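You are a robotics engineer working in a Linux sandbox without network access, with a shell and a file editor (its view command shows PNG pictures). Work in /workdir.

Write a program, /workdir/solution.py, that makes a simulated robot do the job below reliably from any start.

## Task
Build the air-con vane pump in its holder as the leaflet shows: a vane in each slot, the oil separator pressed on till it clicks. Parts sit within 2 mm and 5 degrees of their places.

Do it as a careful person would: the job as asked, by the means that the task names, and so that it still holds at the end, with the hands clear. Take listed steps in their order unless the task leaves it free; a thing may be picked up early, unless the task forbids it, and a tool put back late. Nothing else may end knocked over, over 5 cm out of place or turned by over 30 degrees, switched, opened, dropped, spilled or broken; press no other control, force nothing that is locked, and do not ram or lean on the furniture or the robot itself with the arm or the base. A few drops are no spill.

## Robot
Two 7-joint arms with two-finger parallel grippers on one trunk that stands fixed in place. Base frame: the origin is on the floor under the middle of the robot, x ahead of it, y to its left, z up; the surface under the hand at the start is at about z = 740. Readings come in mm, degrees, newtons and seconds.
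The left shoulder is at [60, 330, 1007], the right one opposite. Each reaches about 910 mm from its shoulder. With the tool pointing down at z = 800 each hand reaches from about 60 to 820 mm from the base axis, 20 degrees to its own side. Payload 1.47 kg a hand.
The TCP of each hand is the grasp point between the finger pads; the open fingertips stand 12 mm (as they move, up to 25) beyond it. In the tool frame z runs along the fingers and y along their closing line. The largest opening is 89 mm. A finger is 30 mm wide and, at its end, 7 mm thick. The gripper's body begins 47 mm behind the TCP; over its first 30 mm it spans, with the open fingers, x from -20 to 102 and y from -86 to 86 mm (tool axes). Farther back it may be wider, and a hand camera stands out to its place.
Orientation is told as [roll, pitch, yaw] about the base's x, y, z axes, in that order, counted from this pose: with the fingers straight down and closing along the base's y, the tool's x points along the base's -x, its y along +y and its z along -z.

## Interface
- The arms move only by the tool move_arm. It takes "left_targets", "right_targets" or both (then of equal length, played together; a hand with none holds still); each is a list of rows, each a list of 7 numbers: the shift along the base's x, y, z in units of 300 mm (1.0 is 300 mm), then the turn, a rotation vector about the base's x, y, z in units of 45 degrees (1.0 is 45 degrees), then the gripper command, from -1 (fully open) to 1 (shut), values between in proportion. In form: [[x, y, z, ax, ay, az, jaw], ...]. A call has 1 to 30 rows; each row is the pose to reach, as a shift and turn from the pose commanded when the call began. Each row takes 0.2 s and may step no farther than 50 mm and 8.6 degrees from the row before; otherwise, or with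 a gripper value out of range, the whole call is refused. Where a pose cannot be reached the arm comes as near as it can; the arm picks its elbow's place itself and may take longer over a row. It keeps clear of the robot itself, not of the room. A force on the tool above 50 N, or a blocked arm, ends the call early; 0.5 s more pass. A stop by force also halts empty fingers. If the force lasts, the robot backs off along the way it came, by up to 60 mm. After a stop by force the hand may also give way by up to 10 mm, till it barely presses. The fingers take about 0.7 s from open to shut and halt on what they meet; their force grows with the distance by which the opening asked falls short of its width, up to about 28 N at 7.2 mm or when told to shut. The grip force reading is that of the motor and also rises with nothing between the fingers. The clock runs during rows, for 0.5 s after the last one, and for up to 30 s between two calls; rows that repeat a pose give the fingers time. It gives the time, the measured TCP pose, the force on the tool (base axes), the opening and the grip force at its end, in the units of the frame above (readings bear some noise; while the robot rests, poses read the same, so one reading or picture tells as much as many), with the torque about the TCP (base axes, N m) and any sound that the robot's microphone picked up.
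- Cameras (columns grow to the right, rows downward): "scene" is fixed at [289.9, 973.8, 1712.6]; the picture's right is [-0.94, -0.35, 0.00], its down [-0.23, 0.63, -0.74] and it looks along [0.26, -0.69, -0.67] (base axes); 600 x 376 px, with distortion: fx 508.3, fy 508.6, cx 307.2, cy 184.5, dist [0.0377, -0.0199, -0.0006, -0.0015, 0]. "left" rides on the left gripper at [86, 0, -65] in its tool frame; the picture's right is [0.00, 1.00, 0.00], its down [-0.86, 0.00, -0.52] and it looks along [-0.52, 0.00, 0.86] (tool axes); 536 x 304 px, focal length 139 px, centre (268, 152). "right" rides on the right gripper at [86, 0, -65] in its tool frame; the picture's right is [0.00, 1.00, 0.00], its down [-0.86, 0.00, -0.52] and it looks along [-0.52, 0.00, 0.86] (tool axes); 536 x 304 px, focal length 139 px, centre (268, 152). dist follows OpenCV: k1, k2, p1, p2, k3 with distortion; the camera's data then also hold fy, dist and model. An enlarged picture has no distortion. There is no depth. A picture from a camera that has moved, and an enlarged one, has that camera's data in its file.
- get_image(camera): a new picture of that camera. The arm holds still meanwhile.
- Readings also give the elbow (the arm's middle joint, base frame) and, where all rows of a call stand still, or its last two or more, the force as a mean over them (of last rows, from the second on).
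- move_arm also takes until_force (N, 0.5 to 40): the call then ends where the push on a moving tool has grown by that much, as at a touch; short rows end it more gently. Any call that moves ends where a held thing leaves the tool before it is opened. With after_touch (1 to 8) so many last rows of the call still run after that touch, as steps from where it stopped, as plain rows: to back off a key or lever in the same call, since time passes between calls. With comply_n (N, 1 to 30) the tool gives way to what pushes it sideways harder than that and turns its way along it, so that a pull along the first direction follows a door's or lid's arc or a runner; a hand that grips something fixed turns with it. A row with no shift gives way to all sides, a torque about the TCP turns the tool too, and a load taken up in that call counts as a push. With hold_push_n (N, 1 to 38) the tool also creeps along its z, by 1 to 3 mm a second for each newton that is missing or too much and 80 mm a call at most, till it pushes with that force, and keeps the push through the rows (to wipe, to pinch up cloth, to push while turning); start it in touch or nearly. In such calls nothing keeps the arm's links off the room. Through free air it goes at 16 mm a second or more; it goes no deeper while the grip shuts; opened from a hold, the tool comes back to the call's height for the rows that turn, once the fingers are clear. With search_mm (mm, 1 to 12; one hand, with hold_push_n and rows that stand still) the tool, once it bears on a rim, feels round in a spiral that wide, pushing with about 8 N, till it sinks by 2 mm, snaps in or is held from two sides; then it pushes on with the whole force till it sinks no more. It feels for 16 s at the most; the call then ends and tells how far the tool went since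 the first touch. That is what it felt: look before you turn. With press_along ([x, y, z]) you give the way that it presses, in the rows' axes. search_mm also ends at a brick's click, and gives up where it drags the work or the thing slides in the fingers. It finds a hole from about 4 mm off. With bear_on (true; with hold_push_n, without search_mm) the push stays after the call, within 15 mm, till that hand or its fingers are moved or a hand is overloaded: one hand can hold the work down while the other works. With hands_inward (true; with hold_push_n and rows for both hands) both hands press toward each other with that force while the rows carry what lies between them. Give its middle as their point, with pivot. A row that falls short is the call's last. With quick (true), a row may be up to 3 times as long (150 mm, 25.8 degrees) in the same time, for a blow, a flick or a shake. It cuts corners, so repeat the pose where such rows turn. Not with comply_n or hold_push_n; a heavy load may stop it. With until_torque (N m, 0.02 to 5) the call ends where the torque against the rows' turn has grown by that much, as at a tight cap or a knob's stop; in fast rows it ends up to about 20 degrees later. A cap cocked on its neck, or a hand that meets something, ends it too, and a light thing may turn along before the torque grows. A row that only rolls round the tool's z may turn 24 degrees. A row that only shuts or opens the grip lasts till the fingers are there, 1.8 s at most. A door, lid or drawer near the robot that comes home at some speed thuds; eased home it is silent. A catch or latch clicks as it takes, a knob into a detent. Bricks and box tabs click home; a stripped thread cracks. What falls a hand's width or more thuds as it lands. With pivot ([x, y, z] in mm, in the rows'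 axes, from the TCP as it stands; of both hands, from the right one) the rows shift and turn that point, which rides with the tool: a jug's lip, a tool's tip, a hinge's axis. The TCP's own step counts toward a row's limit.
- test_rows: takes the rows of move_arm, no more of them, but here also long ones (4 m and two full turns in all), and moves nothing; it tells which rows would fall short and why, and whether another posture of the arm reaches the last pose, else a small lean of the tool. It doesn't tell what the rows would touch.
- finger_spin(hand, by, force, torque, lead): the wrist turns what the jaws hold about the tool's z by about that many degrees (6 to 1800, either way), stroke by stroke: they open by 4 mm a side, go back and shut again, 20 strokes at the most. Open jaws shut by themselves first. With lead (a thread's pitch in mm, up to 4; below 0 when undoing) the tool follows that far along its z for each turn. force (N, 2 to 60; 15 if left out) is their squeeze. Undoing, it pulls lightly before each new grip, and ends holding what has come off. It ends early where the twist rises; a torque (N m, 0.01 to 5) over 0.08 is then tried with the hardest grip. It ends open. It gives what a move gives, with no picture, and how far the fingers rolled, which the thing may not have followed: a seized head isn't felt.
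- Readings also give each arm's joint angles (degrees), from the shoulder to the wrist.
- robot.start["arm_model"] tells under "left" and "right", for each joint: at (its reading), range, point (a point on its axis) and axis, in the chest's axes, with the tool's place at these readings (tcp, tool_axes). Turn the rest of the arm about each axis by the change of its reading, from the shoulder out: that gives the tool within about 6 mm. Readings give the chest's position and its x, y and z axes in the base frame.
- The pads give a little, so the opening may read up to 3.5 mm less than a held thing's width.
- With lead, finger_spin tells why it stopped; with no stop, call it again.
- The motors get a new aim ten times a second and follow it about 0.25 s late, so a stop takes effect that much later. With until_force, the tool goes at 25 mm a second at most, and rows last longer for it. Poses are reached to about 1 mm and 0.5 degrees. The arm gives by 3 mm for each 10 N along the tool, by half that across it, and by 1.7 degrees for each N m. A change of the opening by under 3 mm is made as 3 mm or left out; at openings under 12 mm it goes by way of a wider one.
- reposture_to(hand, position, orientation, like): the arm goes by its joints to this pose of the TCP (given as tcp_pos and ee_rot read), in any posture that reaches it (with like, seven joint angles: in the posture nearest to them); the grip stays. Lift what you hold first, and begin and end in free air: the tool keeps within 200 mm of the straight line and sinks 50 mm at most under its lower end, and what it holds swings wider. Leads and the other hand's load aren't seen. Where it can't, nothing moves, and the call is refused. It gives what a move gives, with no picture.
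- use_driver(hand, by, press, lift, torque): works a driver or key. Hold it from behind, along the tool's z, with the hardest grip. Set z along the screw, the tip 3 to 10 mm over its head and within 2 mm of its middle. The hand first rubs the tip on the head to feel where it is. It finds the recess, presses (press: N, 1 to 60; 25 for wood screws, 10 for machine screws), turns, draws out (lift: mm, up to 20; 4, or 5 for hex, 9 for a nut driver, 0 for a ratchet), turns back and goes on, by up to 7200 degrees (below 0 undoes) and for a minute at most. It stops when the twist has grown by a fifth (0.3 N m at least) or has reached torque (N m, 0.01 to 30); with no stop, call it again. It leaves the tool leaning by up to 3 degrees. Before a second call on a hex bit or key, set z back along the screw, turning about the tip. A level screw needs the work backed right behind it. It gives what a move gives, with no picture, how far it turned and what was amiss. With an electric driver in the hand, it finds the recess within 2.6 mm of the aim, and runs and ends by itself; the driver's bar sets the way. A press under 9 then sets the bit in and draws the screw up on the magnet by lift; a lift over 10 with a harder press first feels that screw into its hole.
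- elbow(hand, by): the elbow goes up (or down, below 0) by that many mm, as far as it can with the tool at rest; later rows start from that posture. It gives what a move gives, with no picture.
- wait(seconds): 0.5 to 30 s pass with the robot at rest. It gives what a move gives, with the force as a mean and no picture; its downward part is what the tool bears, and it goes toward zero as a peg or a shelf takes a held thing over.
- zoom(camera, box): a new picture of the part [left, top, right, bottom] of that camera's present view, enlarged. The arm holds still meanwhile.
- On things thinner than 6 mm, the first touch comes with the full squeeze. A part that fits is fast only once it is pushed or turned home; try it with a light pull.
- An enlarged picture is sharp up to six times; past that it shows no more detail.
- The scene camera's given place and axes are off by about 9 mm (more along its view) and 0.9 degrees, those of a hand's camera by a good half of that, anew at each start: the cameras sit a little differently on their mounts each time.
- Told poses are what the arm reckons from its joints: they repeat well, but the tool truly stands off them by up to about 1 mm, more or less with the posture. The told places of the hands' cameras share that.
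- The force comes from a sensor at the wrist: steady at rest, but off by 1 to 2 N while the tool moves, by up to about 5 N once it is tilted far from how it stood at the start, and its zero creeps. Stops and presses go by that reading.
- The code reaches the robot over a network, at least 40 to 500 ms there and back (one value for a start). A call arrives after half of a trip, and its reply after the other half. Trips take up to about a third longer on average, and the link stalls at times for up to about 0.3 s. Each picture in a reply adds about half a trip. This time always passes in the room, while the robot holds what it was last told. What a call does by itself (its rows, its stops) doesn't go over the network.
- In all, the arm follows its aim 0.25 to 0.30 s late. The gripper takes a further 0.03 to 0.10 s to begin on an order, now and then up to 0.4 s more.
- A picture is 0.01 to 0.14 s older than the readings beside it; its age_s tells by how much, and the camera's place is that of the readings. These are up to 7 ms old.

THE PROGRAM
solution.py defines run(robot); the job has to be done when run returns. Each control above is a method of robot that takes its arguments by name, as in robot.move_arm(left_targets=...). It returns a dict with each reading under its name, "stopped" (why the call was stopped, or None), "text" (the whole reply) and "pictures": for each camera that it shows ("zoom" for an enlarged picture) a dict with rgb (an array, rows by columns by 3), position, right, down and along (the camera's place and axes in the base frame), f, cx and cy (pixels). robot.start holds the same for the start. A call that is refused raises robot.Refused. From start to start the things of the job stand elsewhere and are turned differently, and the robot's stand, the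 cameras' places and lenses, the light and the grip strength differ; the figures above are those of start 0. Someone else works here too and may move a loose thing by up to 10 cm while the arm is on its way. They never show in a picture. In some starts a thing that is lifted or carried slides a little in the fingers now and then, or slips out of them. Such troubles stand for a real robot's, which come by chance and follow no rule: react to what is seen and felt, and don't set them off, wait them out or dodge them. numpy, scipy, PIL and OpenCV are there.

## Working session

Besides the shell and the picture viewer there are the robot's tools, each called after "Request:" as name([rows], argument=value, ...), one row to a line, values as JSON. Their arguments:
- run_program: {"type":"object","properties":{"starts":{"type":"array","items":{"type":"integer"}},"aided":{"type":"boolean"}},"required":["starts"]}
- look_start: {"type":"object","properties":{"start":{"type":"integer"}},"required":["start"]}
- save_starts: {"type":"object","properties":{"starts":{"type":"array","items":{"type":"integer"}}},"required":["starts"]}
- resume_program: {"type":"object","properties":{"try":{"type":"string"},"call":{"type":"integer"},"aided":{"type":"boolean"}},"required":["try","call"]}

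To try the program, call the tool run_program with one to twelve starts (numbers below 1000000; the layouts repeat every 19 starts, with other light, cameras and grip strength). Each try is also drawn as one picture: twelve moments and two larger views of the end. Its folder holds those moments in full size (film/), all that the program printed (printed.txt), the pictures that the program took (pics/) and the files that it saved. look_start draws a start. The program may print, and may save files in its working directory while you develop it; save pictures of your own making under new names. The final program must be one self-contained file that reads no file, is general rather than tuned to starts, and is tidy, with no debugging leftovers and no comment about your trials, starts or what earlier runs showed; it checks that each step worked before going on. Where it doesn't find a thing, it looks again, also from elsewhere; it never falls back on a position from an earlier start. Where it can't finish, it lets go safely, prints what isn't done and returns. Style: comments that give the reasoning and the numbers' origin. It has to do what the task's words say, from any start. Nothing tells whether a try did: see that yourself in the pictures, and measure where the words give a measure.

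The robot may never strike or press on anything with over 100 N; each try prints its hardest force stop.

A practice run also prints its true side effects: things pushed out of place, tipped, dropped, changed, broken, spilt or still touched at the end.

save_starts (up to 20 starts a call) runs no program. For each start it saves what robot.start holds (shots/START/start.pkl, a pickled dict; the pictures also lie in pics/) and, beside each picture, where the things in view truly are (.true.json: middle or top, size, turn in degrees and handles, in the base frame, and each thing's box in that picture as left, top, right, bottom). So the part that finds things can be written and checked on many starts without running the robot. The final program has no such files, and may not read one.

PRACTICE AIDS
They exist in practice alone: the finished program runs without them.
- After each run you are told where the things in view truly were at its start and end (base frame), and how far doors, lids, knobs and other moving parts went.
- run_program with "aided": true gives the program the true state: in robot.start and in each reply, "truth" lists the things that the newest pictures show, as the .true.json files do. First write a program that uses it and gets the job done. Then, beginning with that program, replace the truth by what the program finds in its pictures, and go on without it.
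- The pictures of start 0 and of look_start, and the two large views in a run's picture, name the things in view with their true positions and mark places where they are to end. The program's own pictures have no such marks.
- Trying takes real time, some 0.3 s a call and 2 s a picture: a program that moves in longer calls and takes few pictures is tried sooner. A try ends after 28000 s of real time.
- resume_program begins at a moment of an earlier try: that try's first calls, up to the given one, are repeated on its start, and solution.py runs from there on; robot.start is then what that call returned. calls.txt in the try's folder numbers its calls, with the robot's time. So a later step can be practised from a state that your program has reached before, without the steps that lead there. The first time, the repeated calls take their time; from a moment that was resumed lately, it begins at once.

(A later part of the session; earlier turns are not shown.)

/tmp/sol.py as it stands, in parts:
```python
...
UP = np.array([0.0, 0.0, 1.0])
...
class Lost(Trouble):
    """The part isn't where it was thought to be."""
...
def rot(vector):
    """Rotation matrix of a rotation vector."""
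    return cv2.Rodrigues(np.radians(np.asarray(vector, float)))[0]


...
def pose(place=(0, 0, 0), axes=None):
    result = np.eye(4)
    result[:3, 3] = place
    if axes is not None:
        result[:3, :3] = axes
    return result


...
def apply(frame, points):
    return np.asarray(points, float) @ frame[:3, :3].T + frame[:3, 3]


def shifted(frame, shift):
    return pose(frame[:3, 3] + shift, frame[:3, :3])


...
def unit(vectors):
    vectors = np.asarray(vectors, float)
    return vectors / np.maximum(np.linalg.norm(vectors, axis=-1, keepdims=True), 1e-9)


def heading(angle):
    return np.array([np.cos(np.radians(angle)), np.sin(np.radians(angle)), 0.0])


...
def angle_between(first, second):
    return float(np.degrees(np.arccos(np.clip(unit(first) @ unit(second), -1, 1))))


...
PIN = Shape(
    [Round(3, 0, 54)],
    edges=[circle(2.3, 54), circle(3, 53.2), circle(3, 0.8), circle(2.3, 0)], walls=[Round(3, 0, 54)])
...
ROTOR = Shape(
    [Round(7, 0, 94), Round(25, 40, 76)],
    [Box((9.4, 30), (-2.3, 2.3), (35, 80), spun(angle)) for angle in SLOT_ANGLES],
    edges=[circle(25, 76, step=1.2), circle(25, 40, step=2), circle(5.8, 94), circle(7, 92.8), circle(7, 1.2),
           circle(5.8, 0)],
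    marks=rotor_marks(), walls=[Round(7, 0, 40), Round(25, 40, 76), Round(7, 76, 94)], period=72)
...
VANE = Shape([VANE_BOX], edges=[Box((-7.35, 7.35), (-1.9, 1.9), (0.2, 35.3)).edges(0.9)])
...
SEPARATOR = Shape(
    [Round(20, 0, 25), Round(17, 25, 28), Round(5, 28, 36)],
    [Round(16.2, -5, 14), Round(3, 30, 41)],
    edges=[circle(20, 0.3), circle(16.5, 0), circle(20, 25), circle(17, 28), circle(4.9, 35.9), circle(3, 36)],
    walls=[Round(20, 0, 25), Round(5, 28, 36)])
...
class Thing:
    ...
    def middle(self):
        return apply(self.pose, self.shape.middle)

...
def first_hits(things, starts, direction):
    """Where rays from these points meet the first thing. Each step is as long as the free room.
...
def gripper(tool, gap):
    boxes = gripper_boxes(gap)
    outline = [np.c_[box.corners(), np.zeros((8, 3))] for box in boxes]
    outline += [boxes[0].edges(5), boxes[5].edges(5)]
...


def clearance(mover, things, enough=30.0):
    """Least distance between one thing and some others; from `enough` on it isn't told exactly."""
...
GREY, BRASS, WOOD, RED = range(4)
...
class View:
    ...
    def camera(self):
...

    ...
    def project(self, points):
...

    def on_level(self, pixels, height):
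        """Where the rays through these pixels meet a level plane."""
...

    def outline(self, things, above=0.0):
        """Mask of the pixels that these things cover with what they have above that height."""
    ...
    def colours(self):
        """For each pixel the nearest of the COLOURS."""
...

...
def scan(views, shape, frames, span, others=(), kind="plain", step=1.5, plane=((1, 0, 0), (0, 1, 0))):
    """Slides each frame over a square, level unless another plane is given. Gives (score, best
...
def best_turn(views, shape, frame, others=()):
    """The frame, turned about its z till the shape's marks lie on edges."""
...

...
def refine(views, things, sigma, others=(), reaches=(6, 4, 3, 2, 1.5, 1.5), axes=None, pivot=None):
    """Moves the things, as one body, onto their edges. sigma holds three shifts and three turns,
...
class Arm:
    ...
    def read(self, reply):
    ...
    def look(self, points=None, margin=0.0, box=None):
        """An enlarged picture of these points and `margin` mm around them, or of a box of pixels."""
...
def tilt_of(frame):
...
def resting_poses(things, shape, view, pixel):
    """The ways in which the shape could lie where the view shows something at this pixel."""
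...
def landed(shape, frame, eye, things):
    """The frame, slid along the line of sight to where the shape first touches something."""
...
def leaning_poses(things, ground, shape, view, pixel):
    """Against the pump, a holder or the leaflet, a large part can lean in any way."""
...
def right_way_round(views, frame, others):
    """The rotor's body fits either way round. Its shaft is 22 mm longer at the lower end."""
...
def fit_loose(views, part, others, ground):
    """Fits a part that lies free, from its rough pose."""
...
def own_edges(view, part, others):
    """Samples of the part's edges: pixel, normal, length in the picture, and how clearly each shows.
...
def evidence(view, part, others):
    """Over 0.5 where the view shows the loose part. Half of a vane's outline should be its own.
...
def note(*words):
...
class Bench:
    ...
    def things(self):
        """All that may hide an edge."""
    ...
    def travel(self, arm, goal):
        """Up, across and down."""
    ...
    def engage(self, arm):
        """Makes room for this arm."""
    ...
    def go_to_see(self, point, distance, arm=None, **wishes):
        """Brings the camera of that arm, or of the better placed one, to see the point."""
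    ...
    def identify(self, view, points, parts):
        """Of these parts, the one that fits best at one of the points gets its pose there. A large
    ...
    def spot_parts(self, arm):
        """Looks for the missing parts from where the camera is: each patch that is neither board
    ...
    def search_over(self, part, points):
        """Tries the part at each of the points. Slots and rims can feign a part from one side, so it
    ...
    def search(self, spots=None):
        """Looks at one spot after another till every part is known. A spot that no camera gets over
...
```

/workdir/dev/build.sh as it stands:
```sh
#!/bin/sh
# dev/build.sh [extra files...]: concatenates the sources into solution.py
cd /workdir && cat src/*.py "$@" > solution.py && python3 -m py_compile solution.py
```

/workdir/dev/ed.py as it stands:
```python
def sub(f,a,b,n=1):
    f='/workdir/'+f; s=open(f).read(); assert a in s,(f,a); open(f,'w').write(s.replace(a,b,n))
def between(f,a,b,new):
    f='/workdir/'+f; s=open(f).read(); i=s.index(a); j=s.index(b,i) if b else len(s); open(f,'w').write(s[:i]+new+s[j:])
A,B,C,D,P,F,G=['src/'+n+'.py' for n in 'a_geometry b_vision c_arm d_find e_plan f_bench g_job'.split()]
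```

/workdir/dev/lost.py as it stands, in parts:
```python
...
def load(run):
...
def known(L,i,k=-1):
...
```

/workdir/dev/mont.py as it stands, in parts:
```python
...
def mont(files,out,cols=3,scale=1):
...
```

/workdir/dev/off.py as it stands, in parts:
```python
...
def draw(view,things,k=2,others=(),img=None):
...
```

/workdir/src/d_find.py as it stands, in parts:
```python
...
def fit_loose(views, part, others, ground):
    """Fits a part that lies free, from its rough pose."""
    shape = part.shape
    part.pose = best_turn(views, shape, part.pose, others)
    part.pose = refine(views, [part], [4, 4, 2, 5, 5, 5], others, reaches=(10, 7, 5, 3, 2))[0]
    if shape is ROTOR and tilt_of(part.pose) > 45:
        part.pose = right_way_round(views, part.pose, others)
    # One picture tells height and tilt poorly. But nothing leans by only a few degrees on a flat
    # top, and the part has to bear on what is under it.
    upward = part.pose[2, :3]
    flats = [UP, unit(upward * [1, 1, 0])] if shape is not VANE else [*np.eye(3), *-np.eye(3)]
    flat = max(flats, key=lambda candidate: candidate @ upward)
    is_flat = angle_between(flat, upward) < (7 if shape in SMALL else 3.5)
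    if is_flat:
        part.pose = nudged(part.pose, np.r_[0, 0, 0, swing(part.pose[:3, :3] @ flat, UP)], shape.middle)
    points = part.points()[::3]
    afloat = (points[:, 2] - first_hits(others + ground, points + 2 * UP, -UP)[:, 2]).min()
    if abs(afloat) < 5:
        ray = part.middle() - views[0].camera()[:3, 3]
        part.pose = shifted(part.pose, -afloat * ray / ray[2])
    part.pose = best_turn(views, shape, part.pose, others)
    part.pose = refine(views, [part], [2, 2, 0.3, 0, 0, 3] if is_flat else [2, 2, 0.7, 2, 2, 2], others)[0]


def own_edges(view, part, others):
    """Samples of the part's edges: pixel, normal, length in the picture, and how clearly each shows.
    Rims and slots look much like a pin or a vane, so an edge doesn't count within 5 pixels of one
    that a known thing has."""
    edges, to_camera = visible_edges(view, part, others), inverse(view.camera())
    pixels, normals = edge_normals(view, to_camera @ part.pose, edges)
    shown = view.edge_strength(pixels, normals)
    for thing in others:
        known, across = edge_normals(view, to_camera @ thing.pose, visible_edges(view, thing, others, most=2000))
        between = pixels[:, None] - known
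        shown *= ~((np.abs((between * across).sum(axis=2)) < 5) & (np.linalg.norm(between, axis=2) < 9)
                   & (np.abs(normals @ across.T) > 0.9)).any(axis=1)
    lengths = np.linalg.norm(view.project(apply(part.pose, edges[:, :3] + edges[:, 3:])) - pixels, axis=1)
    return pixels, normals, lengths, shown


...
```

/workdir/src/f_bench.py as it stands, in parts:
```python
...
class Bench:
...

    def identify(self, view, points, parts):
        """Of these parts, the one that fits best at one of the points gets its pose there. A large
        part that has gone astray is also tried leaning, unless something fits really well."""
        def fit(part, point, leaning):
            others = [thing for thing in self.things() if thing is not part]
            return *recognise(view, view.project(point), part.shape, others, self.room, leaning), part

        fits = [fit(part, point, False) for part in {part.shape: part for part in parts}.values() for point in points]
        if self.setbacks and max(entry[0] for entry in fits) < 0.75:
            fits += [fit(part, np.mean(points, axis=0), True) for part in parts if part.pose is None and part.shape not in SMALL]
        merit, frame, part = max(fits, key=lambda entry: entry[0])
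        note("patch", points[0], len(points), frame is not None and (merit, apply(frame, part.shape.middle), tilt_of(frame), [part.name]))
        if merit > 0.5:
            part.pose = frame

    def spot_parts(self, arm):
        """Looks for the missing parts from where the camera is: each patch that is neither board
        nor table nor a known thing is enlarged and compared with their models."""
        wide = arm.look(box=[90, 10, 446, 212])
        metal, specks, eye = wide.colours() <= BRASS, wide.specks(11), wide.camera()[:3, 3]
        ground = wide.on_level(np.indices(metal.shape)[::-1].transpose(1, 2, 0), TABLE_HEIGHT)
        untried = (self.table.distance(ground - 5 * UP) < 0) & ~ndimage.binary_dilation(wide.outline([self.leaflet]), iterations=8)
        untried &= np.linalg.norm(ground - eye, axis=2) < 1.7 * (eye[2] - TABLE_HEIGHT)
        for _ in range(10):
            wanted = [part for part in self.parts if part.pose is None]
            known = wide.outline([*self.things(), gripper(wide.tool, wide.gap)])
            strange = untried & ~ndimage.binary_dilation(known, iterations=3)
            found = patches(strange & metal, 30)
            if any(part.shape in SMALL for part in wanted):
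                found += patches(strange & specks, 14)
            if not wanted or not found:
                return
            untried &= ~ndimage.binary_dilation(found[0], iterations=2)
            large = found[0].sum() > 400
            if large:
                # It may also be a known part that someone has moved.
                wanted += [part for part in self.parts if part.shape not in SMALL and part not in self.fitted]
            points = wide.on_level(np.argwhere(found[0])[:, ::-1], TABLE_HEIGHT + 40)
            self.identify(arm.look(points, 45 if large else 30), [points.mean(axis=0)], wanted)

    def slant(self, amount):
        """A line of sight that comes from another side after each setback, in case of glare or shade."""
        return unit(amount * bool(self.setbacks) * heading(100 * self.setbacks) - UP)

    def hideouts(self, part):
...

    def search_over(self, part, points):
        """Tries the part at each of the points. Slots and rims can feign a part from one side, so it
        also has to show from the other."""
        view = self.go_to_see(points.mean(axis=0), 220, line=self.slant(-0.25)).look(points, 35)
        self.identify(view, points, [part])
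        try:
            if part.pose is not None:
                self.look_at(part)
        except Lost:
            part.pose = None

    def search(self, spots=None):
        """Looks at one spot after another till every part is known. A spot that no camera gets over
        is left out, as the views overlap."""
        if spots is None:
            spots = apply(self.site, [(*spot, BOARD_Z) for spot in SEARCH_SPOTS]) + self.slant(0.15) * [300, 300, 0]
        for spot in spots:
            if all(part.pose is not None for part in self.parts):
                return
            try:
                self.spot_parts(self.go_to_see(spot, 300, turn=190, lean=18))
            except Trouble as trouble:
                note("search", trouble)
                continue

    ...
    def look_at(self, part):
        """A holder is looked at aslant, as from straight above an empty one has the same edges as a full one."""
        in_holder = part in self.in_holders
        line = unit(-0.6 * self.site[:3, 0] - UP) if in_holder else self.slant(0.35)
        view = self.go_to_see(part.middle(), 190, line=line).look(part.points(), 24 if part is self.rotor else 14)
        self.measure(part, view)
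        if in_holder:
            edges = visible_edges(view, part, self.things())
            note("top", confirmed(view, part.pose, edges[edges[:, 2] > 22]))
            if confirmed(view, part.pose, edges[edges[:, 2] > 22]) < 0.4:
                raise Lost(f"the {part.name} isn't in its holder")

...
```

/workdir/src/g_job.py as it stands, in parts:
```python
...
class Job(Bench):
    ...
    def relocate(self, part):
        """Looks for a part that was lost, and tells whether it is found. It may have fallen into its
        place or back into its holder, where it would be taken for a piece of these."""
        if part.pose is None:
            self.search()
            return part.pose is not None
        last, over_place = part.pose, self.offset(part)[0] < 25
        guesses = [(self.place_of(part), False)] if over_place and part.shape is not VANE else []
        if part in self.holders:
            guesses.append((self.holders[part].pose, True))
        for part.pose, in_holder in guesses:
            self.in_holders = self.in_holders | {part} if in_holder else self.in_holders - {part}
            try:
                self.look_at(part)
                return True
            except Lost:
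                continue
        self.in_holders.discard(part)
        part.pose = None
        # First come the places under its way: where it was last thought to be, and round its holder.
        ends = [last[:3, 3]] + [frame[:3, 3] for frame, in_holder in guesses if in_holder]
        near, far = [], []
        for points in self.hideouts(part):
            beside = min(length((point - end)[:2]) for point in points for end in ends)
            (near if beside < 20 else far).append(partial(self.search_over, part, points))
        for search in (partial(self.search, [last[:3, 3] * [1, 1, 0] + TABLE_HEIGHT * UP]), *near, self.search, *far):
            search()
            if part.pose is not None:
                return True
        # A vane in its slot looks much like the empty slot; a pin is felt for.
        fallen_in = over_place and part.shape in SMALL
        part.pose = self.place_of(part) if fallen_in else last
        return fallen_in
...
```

View /workdir/dev/a.png

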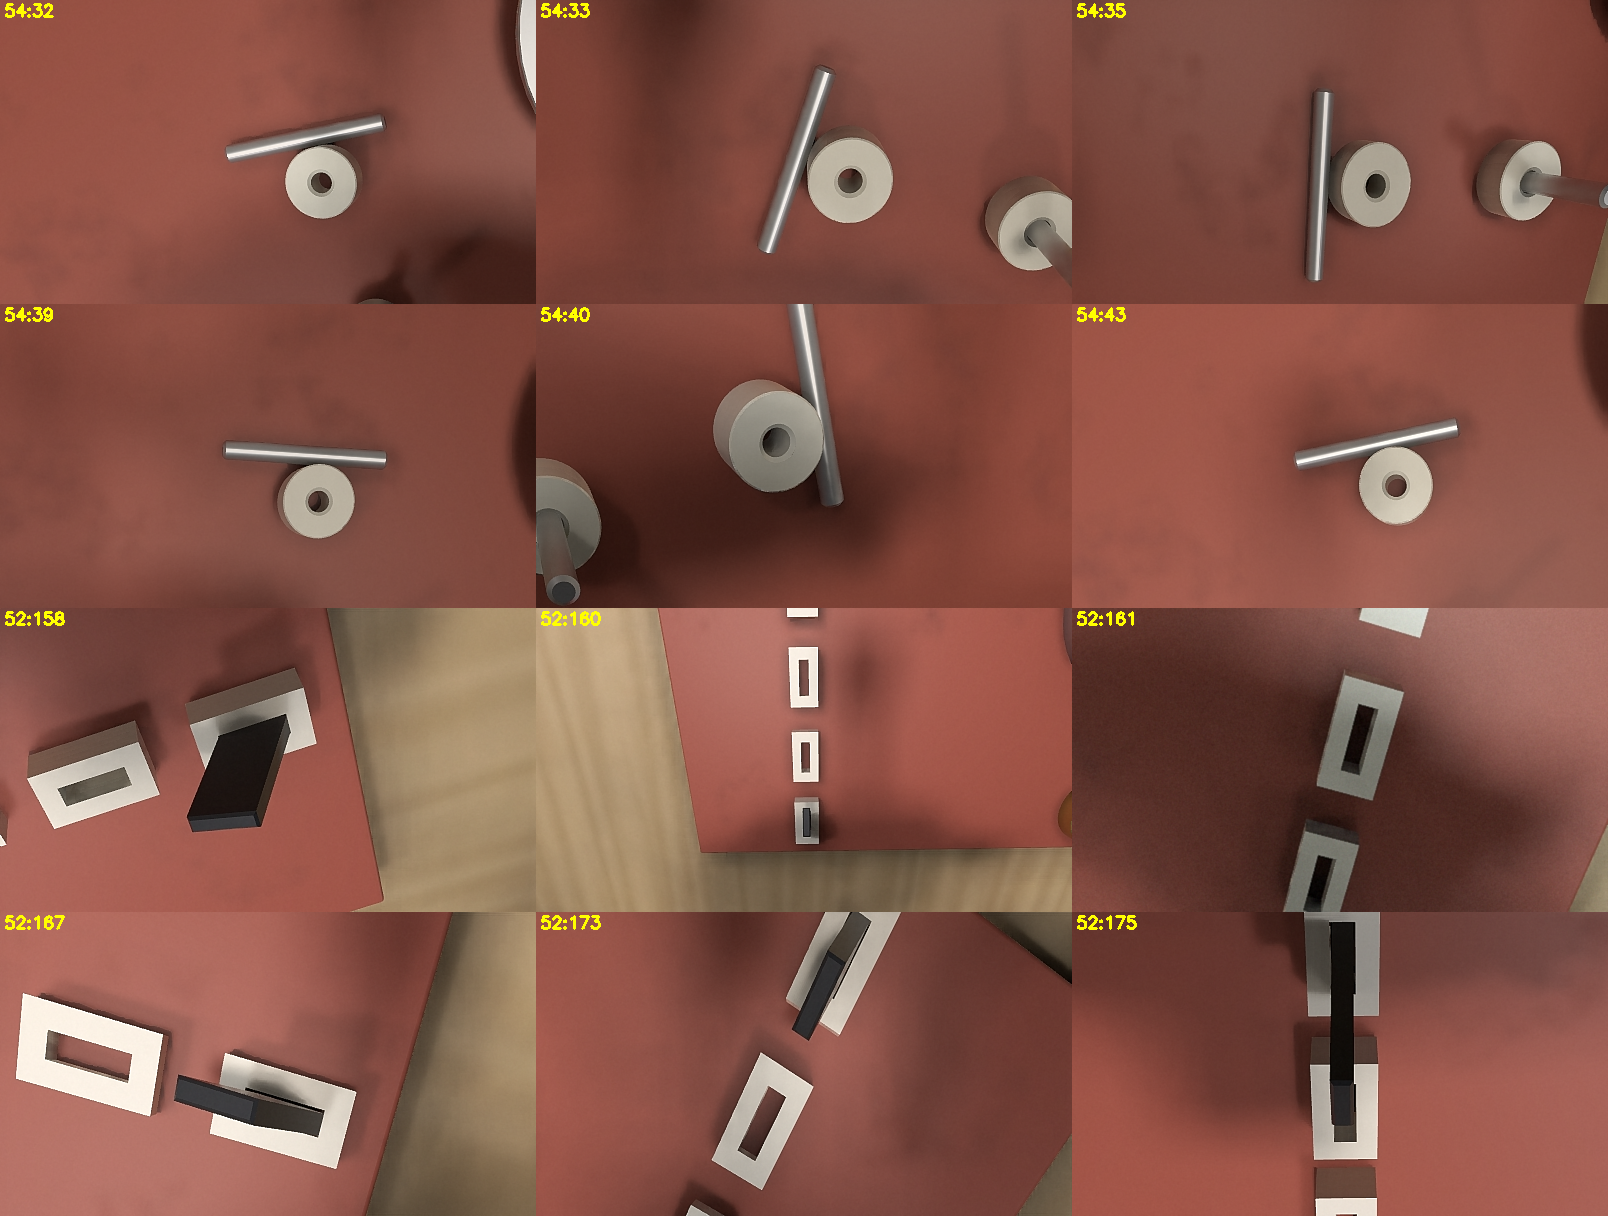

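```bash
cd /workdir && rm -rf src_v7 && cp -r src src_v7 && cat > /tmp/e3.py <<'EOF'
exec(open('/workdir/dev/ed.py').read())
between(D,'def leaning_poses(','def right_way_round(','''def leaning_poses(things, ground, shape, view, pixel):
    """Against the pump, a holder or the leaflet, a part can lean in any way. Gives the ways that
    suit the view best."""
    eye, frames = view.camera()[:3, 3], []
    point = first_hits(things + ground, eye, unit(view.on_level(pixel, 0) - eye))
    for tilt in range(0, 91 if shape in SMALL else 181 if shape in (ROTOR, SEPARATOR) else 61, 15):
        ways = np.linspace(0, 360, int(22 * np.sin(np.radians(tilt))) + 1, endpoint=False)
        for way, roll in itertools.product(ways, range(0, 180, 30) if shape is VANE else [0]):
            axes = rot([0, 0, way]) @ rot([tilt, 0, 0]) @ rot([0, 0, roll])
            frames.append(landed(shape, pose(point - axes @ shape.middle, axes), eye, things + ground))
    found = scan([view], shape, frames, shape.size, things, step=3.0)[:60 if shape is VANE else 20]
    return [landed(shape, frame, eye, things + ground) for _, frame in found]


''')
between(D,'def recognise(',None,'''def likeness(view, part, others, leaflet):
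    """The evidence of the part's edges, lessened as far as the colours disagree with its outline."""
    shape, hand = part.shape, gripper(view.tool, view.gap)
    # Each posture of the arm has an error of its own, of up to 1 mm.
    part = Thing("", shape, refine([view], [part], [0.3, 0.3, 0.3, 0, 0, 0], others, reaches=(3, 2))[0])
    whole = view.outline([part])
    covered = whole & ~view.outline([*others, hand], above=part.middle()[2])
    if covered.sum() < 0.4 * whole.sum() + 1:
        return 0.0
    own, grey = view.colours() == (BRASS if shape is SEPARATOR else GREY), view.rgb.mean(axis=2)
    if shape is VANE:
        own &= grey < np.median(grey)
    around = ndimage.binary_dilation(covered, iterations=12) & ~ndimage.binary_dilation(covered, iterations=3)
    around &= ~view.outline([*others, hand, leaflet])
    spill = (own & around).sum() / max(around.sum(), 1)
    # The sides of a standing pin or vane mirror the board; only their small tops keep their colour.
    enough = 0.1 if shape in SMALL else 0.35
    return evidence(view, part, others) * min(own[covered].mean() / enough, 1) * (1 - spill)


def recognise(views, point, part, others, room, leaning=False):
    """How well the part fits what the views show at this point, and its pose there."""
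    shape, view, pixel = part.shape, views[0], views[0].project(point)
    leaflet, *ground = room
    # A pin gives way to a large part, and may stand in its bore.
    firm = [thing for thing in others if shape in SMALL or thing.shape is not PIN]
    if leaning:
        frames, span = leaning_poses(firm, ground, shape, view, pixel), 8
    else:
        frames, span = resting_poses(others + ground, shape, view, pixel), 0.4 * shape.size + 6
    if shape in SMALL and part.pose is not None:
        frames.append(part.pose)
    best = 0.0, None
    trials = (Thing("", shape, frame) for _, frame in scan(views, shape, frames, span, others, step=2.0))
    # A part neither floats nor reaches into another thing.
    for thing in itertools.islice((trial for trial in trials if -6 < clearance(trial, firm + ground) < 8), 5):
        fit_loose(views, thing, others, ground)
        # A large part may lean on the leaflet; the leaflet's printed lines can feign a small one.
        if clearance(thing, firm) > -2.5 and clearance(thing, [leaflet]) > (5 if shape in SMALL else -10):
            merit = np.mean([likeness(view, thing, others, leaflet) for view in views])
            best = max(best, (merit, thing.pose), key=lambda entry: entry[0])
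    return best
''')
EOF
python3 /tmp/e3.py && cat > dev/t134.py <<'EOF'
exec(open('/workdir/dev/lost.py').read().split("if __name__")[0])
ims=[]
def st(run,idx,p,shape,ki=None,lean=True):
    L,site,room=load(run);vs=[view(L,i) for i in idx];things=known(L,ki or idx[0],0)
    part=Thing('',shape);p=np.array(p,float)
    ang=angle_between(*[p-v.camera()[:3,3] for v in vs]) if len(vs)>1 else 0
    best=(0,None)
    for leaning in (False,True)[:1+lean]:
        t0=time.time();m,f=recognise(vs,p,part,things,room,leaning)
        if f is not None:
            t=Thing('',shape,f);print(run,idx,round(ang),leaning,round(m,2),t.middle(),round(tilt_of(f)),[round(likeness(v,t,things,room[0]),2) for v in vs],f'{time.time()-t0:.0f}s')
        best=max(best,(m,f),key=lambda e:e[0])
    for v in vs: ims.append(draw(v,[Thing('',shape,best[1])] if best[1] is not None else [],1,things))
if __name__=='__main__':
    st('032_start154',(32,33),(597,205,760),PIN)
    st('032_start154',(39,40),(582,205,779),PIN)
    st('032_start154',(43,37),(590,205,779),PIN)
    st('032_start152',(167,158),(600,-156,765),VANE)
    st('032_start152',(173,175),(597,-159,770),VANE)
    st('032_start152',(160,161),(597,-86,770),VANE)
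    mont(ims,'/workdir/dev/a.png',4,0.8)
EOF
python3 dev/t134.py
```

```text
032_start154 (32, 33) 5 False 0.8 [596.75 207.94 754.8 ] 90 [np.float64(0.75), np.float64(0.85)] 4s
032_start154 (32, 33) 5 True 0.37 [596.49 203.46 771.79] 48 [np.float64(0.73), np.float64(0.0)] 5s
032_start154 (39, 40) 16 False 0.92 [597.48 206.99 754.87] 90 [np.float64(0.9), np.float64(0.94)] 4s
032_start154 (39, 40) 16 True 0.91 [597.48 206.98 754.86] 90 [np.float64(0.89), np.float64(0.94)] 5s
032_start154 (43, 37) 36 False 0.93 [597.03 207.72 754.85] 90 [np.float64(0.8), np.float64(1.06)] 4s
032_start154 (43, 37) 36 True 0.33 [594.97 207.42 768.85] 70 [np.float64(0.66), np.float64(0.0)] 5s
032_start152 (167, 158) 28 False 0.39 [ 600.33 -155.54  769.65] 0 [np.float64(0.59), np.float64(0.19)] 6s
032_start152 (167, 158) 28 True 0.79 [ 597.46 -155.6   777.97] 22 [np.float64(0.88), np.float64(0.71)] 16s
032_start152 (173, 175) 38 False 0.79 [ 597.71 -152.05  779.8 ] 0 [np.float64(0.84), np.float64(0.74)] 6s
032_start152 (173, 175) 38 True 0.86 [ 597.53 -161.94  779.15] 49 [np.float64(0.87), np.float64(0.85)] 14s
032_start152 (160, 161) 15 False 0.37 [601.83 -83.81 779.68] 0 [np.float64(0.72), np.float64(0.01)] 6s
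032_start152 (160, 161) 15 True 0.05 [597.51 -86.32 776.04] 41 [np.float64(0.08), np.float64(0.02)] 18s
```

View /workdir/dev/a.png

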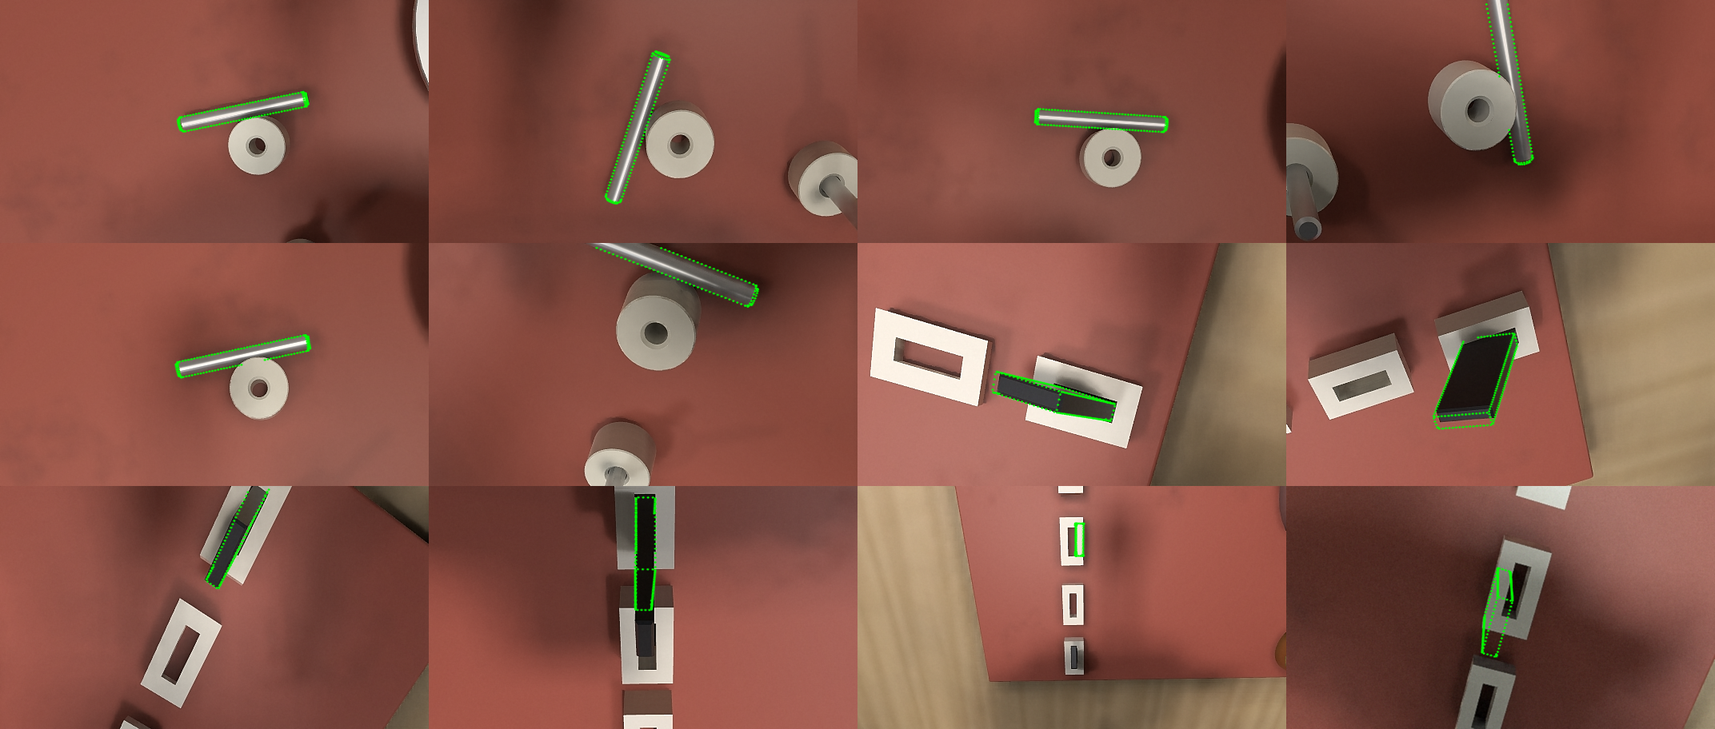

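```bash
cd /workdir && cat > /tmp/e4.py <<'EOF'
exec(open('/workdir/dev/ed.py').read())
sub(D,'''    """The evidence of the part's edges, lessened as far as the colours disagree with its outline."""''',
'''    """The evidence of the part's edges, lessened as far as the colours disagree with its outline.
    A view in which it would be hidden speaks neither for it nor wholly against it."""''')
sub(D,'''    if covered.sum() < 0.4 * whole.sum() + 1:
        return 0.0
''','''    if covered.sum() < 0.4 * whole.sum() + 1:
        return 0.25
''')
between(D,'    points = part.points()[::3]','def own_edges(','''    points, guessed = part.points()[::3], is_flat or len(views) == 1
    afloat = (points[:, 2] - first_hits(others + ground, points + 2 * UP, -UP)[:, 2]).min()
    if abs(afloat) < 5 and guessed:
        ray = part.middle() - views[0].camera()[:3, 3]
        part.pose = shifted(part.pose, -afloat * ray / ray[2])
    part.pose = best_turn(views, shape, part.pose, others)
    part.pose = refine(views, [part], [2, 2, 0.3, 0, 0, 3] if is_flat else [2, 2, 0.7 if guessed else 2, 2, 2, 2], others)[0]


''')
between(F,'    def identify(self','    def spot_parts(','''    def identify(self, views, points, parts):
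        """Of these parts, the one that fits best at one of the points gets its pose there, and is
        returned. After a setback they are also tried leaning, unless something fits really well."""
        def fit(part, point, leaning):
            others = [thing for thing in self.things() if thing is not part]
            return *recognise(views, point, part, others, self.room, leaning), part, point

        # One picture gives no more than a hint of a pin or vane, which is then followed up.
        hinted = SMALL if len(views) == 1 else ()
        fits = [fit(part, point, False) for part in {part.shape: part for part in parts}.values() for point in points]
        merit, _, _, point = max(fits, key=lambda entry: entry[0])
        if self.setbacks and merit < 0.75:
            fits += [fit(part, point, True) for part in parts
                     if part.shape not in hinted and (part.pose is None or part.shape in SMALL)]
        merit, frame, part, _ = max(fits, key=lambda entry: entry[0])
        note("patch", len(views), points[0], len(points), frame is not None and (merit, apply(frame, part.shape.middle), tilt_of(frame), [part.name]))
        if merit < (0.3 if part.shape in hinted else 0.5):
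            return None
        part.pose = frame
        return part

    def look_round(self, part, points=None):
        """Tells whether the part is found at one of these points, or else near where it is thought
        to be. Slots and rims can feign a thin part from one side, and hide how it leans, so the
        camera looks from three."""
        if points is None:
            points = part.middle() + np.array([0 * UP] + [14 * heading(angle) for angle in range(0, 360, 90)])
        views = [self.go_to_see(points.mean(axis=0), 200, line=self.slant(0.45, side)).look(points, 35)
                 for side in (0, 120, 240)]
        return self.identify(views, points, [part]) is part

''')
sub(F,'''            self.identify(arm.look(points, 45 if large else 30), [points.mean(axis=0)], wanted)

    def slant(self, amount):
        """A line of sight that comes from another side after each setback, in case of glare or shade."""
        return unit(amount * bool(self.setbacks) * heading(100 * self.setbacks) - UP)
''','''            part = self.identify([arm.look(points, 45 if large else 30)], [points.mean(axis=0)], wanted)
            if part and part.shape in SMALL and not self.look_round(part):
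                part.pose = None
                self.engage(arm)
                self.travel(arm, wide.tool)

    def slant(self, amount, side=0):
        """A line of sight that comes from another side after each setback, in case of glare or shade."""
        return unit(amount * bool(self.setbacks) * heading(100 * self.setbacks + side) - UP)
''')
between(F,'    def search_over(','    def search(self','')
sub(F,'''        in_holder = part in self.in_holders
        line =''','''        in_holder = part in self.in_holders
        if part.shape in SMALL and not in_holder:
            if self.look_round(part):
                return
            raise Lost(f"the {part.name} isn't where it was")
        line =''')
sub(G,'partial(self.search_over, part, points)','partial(self.look_round, part, points)')
EOF
python3 /tmp/e4.py && dev/build.sh && sed -i "s/    st('032_start154',(32,33).*/    st('032_start152',(173,175,158),(597,-159,770),VANE);st('032_start152',(167,160,158),(597,-162,766),VANE)/; /st('032_start154',(43/d; /st('032_start152',(173,175),/d" dev/t134.py && python3 dev/t134.py; cat dev/rec2.py
```

```text
"""re-run recognise on all logged accepted patch views"""
exec(open('/workdir/dev/lost.py').read().split("if __name__")[0])
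SH={'cyl':CYLINDER,'rot':ROTOR,'rea':PLATE,'oil':SEPARATOR,'van':VANE,'dow':PIN}
for d in sorted(glob.glob(f'/workdir/runs/{sys.argv[1]}*')):
    run=d.split('/')[-1];txt=open(d+'/log.txt').read()
    L,site,room=load(run);out=[]
    for m in re.finditer(r" v(\d+)\] patch \[(.*?)\] (\d+) \(([\d.]+) \[(.*?)\] ([\d.]+) \['(...)",txt):
        i=int(m[1]);old=float(m[4])
        if old<0.5: continue
        v=view(L,i);shape=SH[m[7]];things=known(L,i)
        t0=time.time();merit,fr=recognise(v,v.project(np.array(m[2].split(),float)),shape,things,room)
        dd=99 if fr is None else length(apply(fr,shape.middle)-np.array(m[5].split(),float))
        out.append(f'{m[7]}{i}:{merit-old:+.2f}/{dd:.0f}mm/{time.time()-t0:.0f}s'+('!!!' if dd>3 or merit<old-0.1 else ''))
    print(run,*out,flush=True)Traceback (most recent call last):
  File "/workdir/dev/t134.py", line 15, in <module>
    st('032_start152',(173,175,158),(597,-159,770),VANE);st('032_start152',(167,160,158),(597,-162,766),VANE)
    ~~^^^^^^^^^^^^^^^^^^^^^^^^^^^^^^^^^^^^^^^^^^^^^^^^^^
  File "/workdir/dev/t134.py", line 6, in st
    ang=angle_between(*[p-v.camera()[:3,3] for v in vs]) if len(vs)>1 else 0
        ~~~~~~~~~~~~~^^^^^^^^^^^^^^^^^^^^^^^^^^^^^^^^^^^
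TypeError: angle_between() takes 2 positional arguments but 3 were given
```

```bash
cd /workdir && sed -i 's/for v in vs\]) if len(vs)>1 else 0/for v in vs[:2]]) if len(vs)>1 else 0/' dev/t134.py && python3 dev/t134.py; cat > /tmp/e5.py <<'EOF'
exec(open('/workdir/dev/ed.py').read())
sub(G,'''            guesses.append((self.holders[part].pose, True))
''','''            guesses += [(self.holders[part].pose, upright) for upright in (True, False)]
''')
sub('dev/rec2.py',"merit,fr=recognise(v,v.project(np.array(m[2].split(),float)),shape,things,room)","merit,fr=recognise([v],np.array(m[2].split(),float),Thing('',shape),things,room)")
EOF
python3 /tmp/e5.py; (python3 dev/rec2.py 025 > /tmp/r25.txt 2>&1 &) ; timeout 500 python3 dev/rec2.py 032_start14; cat /tmp/r25.txt
```

```text
032_start152 (173, 175, 158) 38 False 0.51 [ 597.65 -155.82  770.59] 0 [np.float64(0.48), np.float64(0.78), np.float64(0.26)] 8s
032_start152 (173, 175, 158) 38 True 0.74 [ 597.63 -154.78  780.28] 22 [np.float64(0.79), np.float64(0.71), np.float64(0.71)] 17s
032_start152 (167, 160, 158) 20 False 0.5 [ 600.31 -155.89  767.11] 0 [np.float64(0.65), np.float64(0.64), np.float64(0.2)] 8s
032_start152 (167, 160, 158) 20 True 0.82 [ 597.48 -154.68  780.26] 22 [np.float64(0.81), np.float64(0.92), np.float64(0.72)] 18s
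032_start154 (39, 40) 16 False 0.92 [597.48 206.99 754.87] 90 [np.float64(0.9), np.float64(0.94)] 4s
032_start154 (39, 40) 16 True 0.91 [597.48 206.98 754.86] 90 [np.float64(0.89), np.float64(0.94)] 4s
032_start152 (167, 158) 28 False 0.39 [ 600.33 -155.54  769.65] 0 [np.float64(0.59), np.float64(0.19)] 6s
032_start152 (167, 158) 28 True 0.76 [ 597.47 -154.69  780.22] 22 [np.float64(0.8), np.float64(0.72)] 15s
032_start152 (160, 161) 15 False 0.37 [601.83 -83.81 779.68] 0 [np.float64(0.72), np.float64(0.01)] 6s
032_start152 (160, 161) 15 True 0.04 [597.3 -85.9 771.4] 44 [np.float64(0.06), np.float64(0.01)] 17s
032_start144 rea25:+0.00/0mm/3s oil26:-0.00/0mm/2s rot29:-0.00/0mm/6s cyl30:+0.02/0mm/2s cyl48:+0.00/0mm/6s van66:+0.00/0mm/3s van72:+0.00/0mm/2s van82:+0.01/0mm/2s van93:+0.01/0mm/2s van106:+0.02/1mm/3s van112:+0.00/0mm/2s rea136:+0.01/0mm/3s
032_start149 rea25:-0.01/0mm/3s rot26:+0.00/0mm/7s oil27:-0.01/0mm/2s cyl29:-0.01/0mm/5s cyl48:+0.00/0mm/4s van67:-0.50/23mm/3s!!! van73:-0.00/0mm/2s van89:+0.02/0mm/2s van94:+0.00/0mm/2s van110:-0.61/23mm/3s!!! rea126:+0.01/0mm/3s
025_start107 rea25:-0.00/0mm/3s cyl26:-0.00/0mm/4s oil27:+0.01/0mm/2s rot29:-0.00/0mm/6s dow39:+0.00/0mm/2s van79:+0.01/0mm/2s
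025_start108 rea25:+0.00/0mm/2s rot26:-0.00/0mm/6s cyl28:+0.00/0mm/4s oil30:+0.00/0mm/2s rot50:-0.00/0mm/7s
025_start109 rea25:+0.00/0mm/3s rot26:+0.00/0mm/5s oil27:+0.00/0mm/2s cyl29:-0.00/0mm/2s van59:+0.00/0mm/3s van66:-0.00/0mm/2s oil93:+0.00/0mm/2s
```

```bash
cd /workdir && cat > /tmp/e6.py <<'EOF'
exec(open('/workdir/dev/ed.py').read())
sub(D,'''    if shape is ROTOR and tilt_of(part.pose) > 45:
''','''    if shape in SMALL and len(views) > 1:
        # One end may have sunk into a slot or hole; the other one shows how far.
        slid = [part.pose @ pose(distance * UP) for distance in np.arange(-9, 9.1, 1.5)]
        part.pose = scan(views, shape, slid, 0, others, step=1.0)[0][1]
        part.pose = refine(views, [part], [2, 2, 2, 3, 3, 3], others)[0]
    if shape is ROTOR and tilt_of(part.pose) > 45:
''')
EOF
python3 /tmp/e6.py; python3 dev/t134.py; cat /tmp/r25.txt
```

```text
032_start152 (173, 175, 158) 38 False 0.49 [ 601.47 -155.87  770.9 ] 0 [np.float64(0.53), np.float64(0.71), np.float64(0.23)] 12s
032_start152 (173, 175, 158) 38 True 0.87 [ 597.61 -156.68  775.52] 22 [np.float64(0.84), np.float64(0.83), np.float64(0.95)] 20s
032_start152 (167, 160, 158) 20 False 0.51 [ 599.99 -155.93  769.64] 0 [np.float64(0.68), np.float64(0.69), np.float64(0.15)] 12s
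032_start152 (167, 160, 158) 20 True 0.88 [ 597.45 -156.19  776.55] 22 [np.float64(0.91), np.float64(0.88), np.float64(0.85)] 21s
032_start154 (39, 40) 16 False 0.91 [597.48 206.99 754.86] 90 [np.float64(0.89), np.float64(0.94)] 5s
032_start154 (39, 40) 16 True 0.91 [597.48 206.99 754.87] 90 [np.float64(0.89), np.float64(0.94)] 6s
032_start152 (167, 158) 28 False 0.43 [ 600.15 -155.82  765.33] 0 [np.float64(0.65), np.float64(0.21)] 8s
032_start152 (167, 158) 28 True 0.88 [ 597.44 -156.2   776.51] 22 [np.float64(0.91), np.float64(0.85)] 16s
032_start152 (160, 161) 15 False 0.39 [601.9  -84.67 770.06] 0 [np.float64(0.75), np.float64(0.02)] 6s
032_start152 (160, 161) 15 True 0.04 [597.29 -85.89 771.21] 44 [np.float64(0.06), np.float64(0.01)] 15s
025_start107 rea25:-0.00/0mm/3s cyl26:-0.00/0mm/4s oil27:+0.01/0mm/2s rot29:-0.00/0mm/6s dow39:+0.00/0mm/2s van79:+0.01/0mm/2s
025_start108 rea25:+0.00/0mm/2s rot26:-0.00/0mm/6s cyl28:+0.00/0mm/4s oil30:+0.00/0mm/2s rot50:-0.00/0mm/7s
025_start109 rea25:+0.00/0mm/3s rot26:+0.00/0mm/5s oil27:+0.00/0mm/2s cyl29:-0.00/0mm/2s van59:+0.00/0mm/3s van66:-0.00/0mm/2s oil93:+0.00/0mm/2s
025_start110 rea25:+0.01/0mm/3s rot26:-0.01/0mm/6s cyl27:-0.00/0mm/4s oil28:-0.00/0mm/2s rot53:+0.00/0mm/7s
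025_start111 rea25:+0.01/0mm/3s rot26:-0.00/0mm/7s oil27:+0.01/0mm/2s cyl29:+0.00/0mm/2s
025_start112 rea25:+0.00/0mm/3s rot26:+0.01/0mm/7s cyl28:+0.01/0mm/4s oil30:+0.01/0mm/2s
025_start113 rea25:+0.00/0mm/1s rot26:+0.01/0mm/6s oil27:+0.00/0mm/2s cyl30:+0.00/0mm/2s
025_start114 rea25:-0.00/0mm/1s oil26:-0.00/0mm/2s cyl28:-0.00/0mm/2s rot29:-0.00/0mm/7s
025_start115 rea25:-0.00/0mm/1s cyl28:-0.00/0mm/5s rot29:+0.10/0mm/6s oil32:-0.01/0mm/2s cyl48:+0.00/0mm/2s
025_start116 cyl25:-0.01/0mm/4s rea26:+0.00/0mm/3s oil27:+0.00/0mm/2s rot28:+0.00/0mm/6s
025_start117 rea25:+0.00/0mm/3s rot26:-0.00/0mm/5s oil27:-0.00/0mm/2s cyl30:+0.00/0mm/2s oil78:-0.00/0mm/2s
025_start118 rea25:+0.01/0mm/1s cyl26:-0.00/0mm/4s oil27:+0.00/0mm/2s rot29:-0.00/0mm/6s
```

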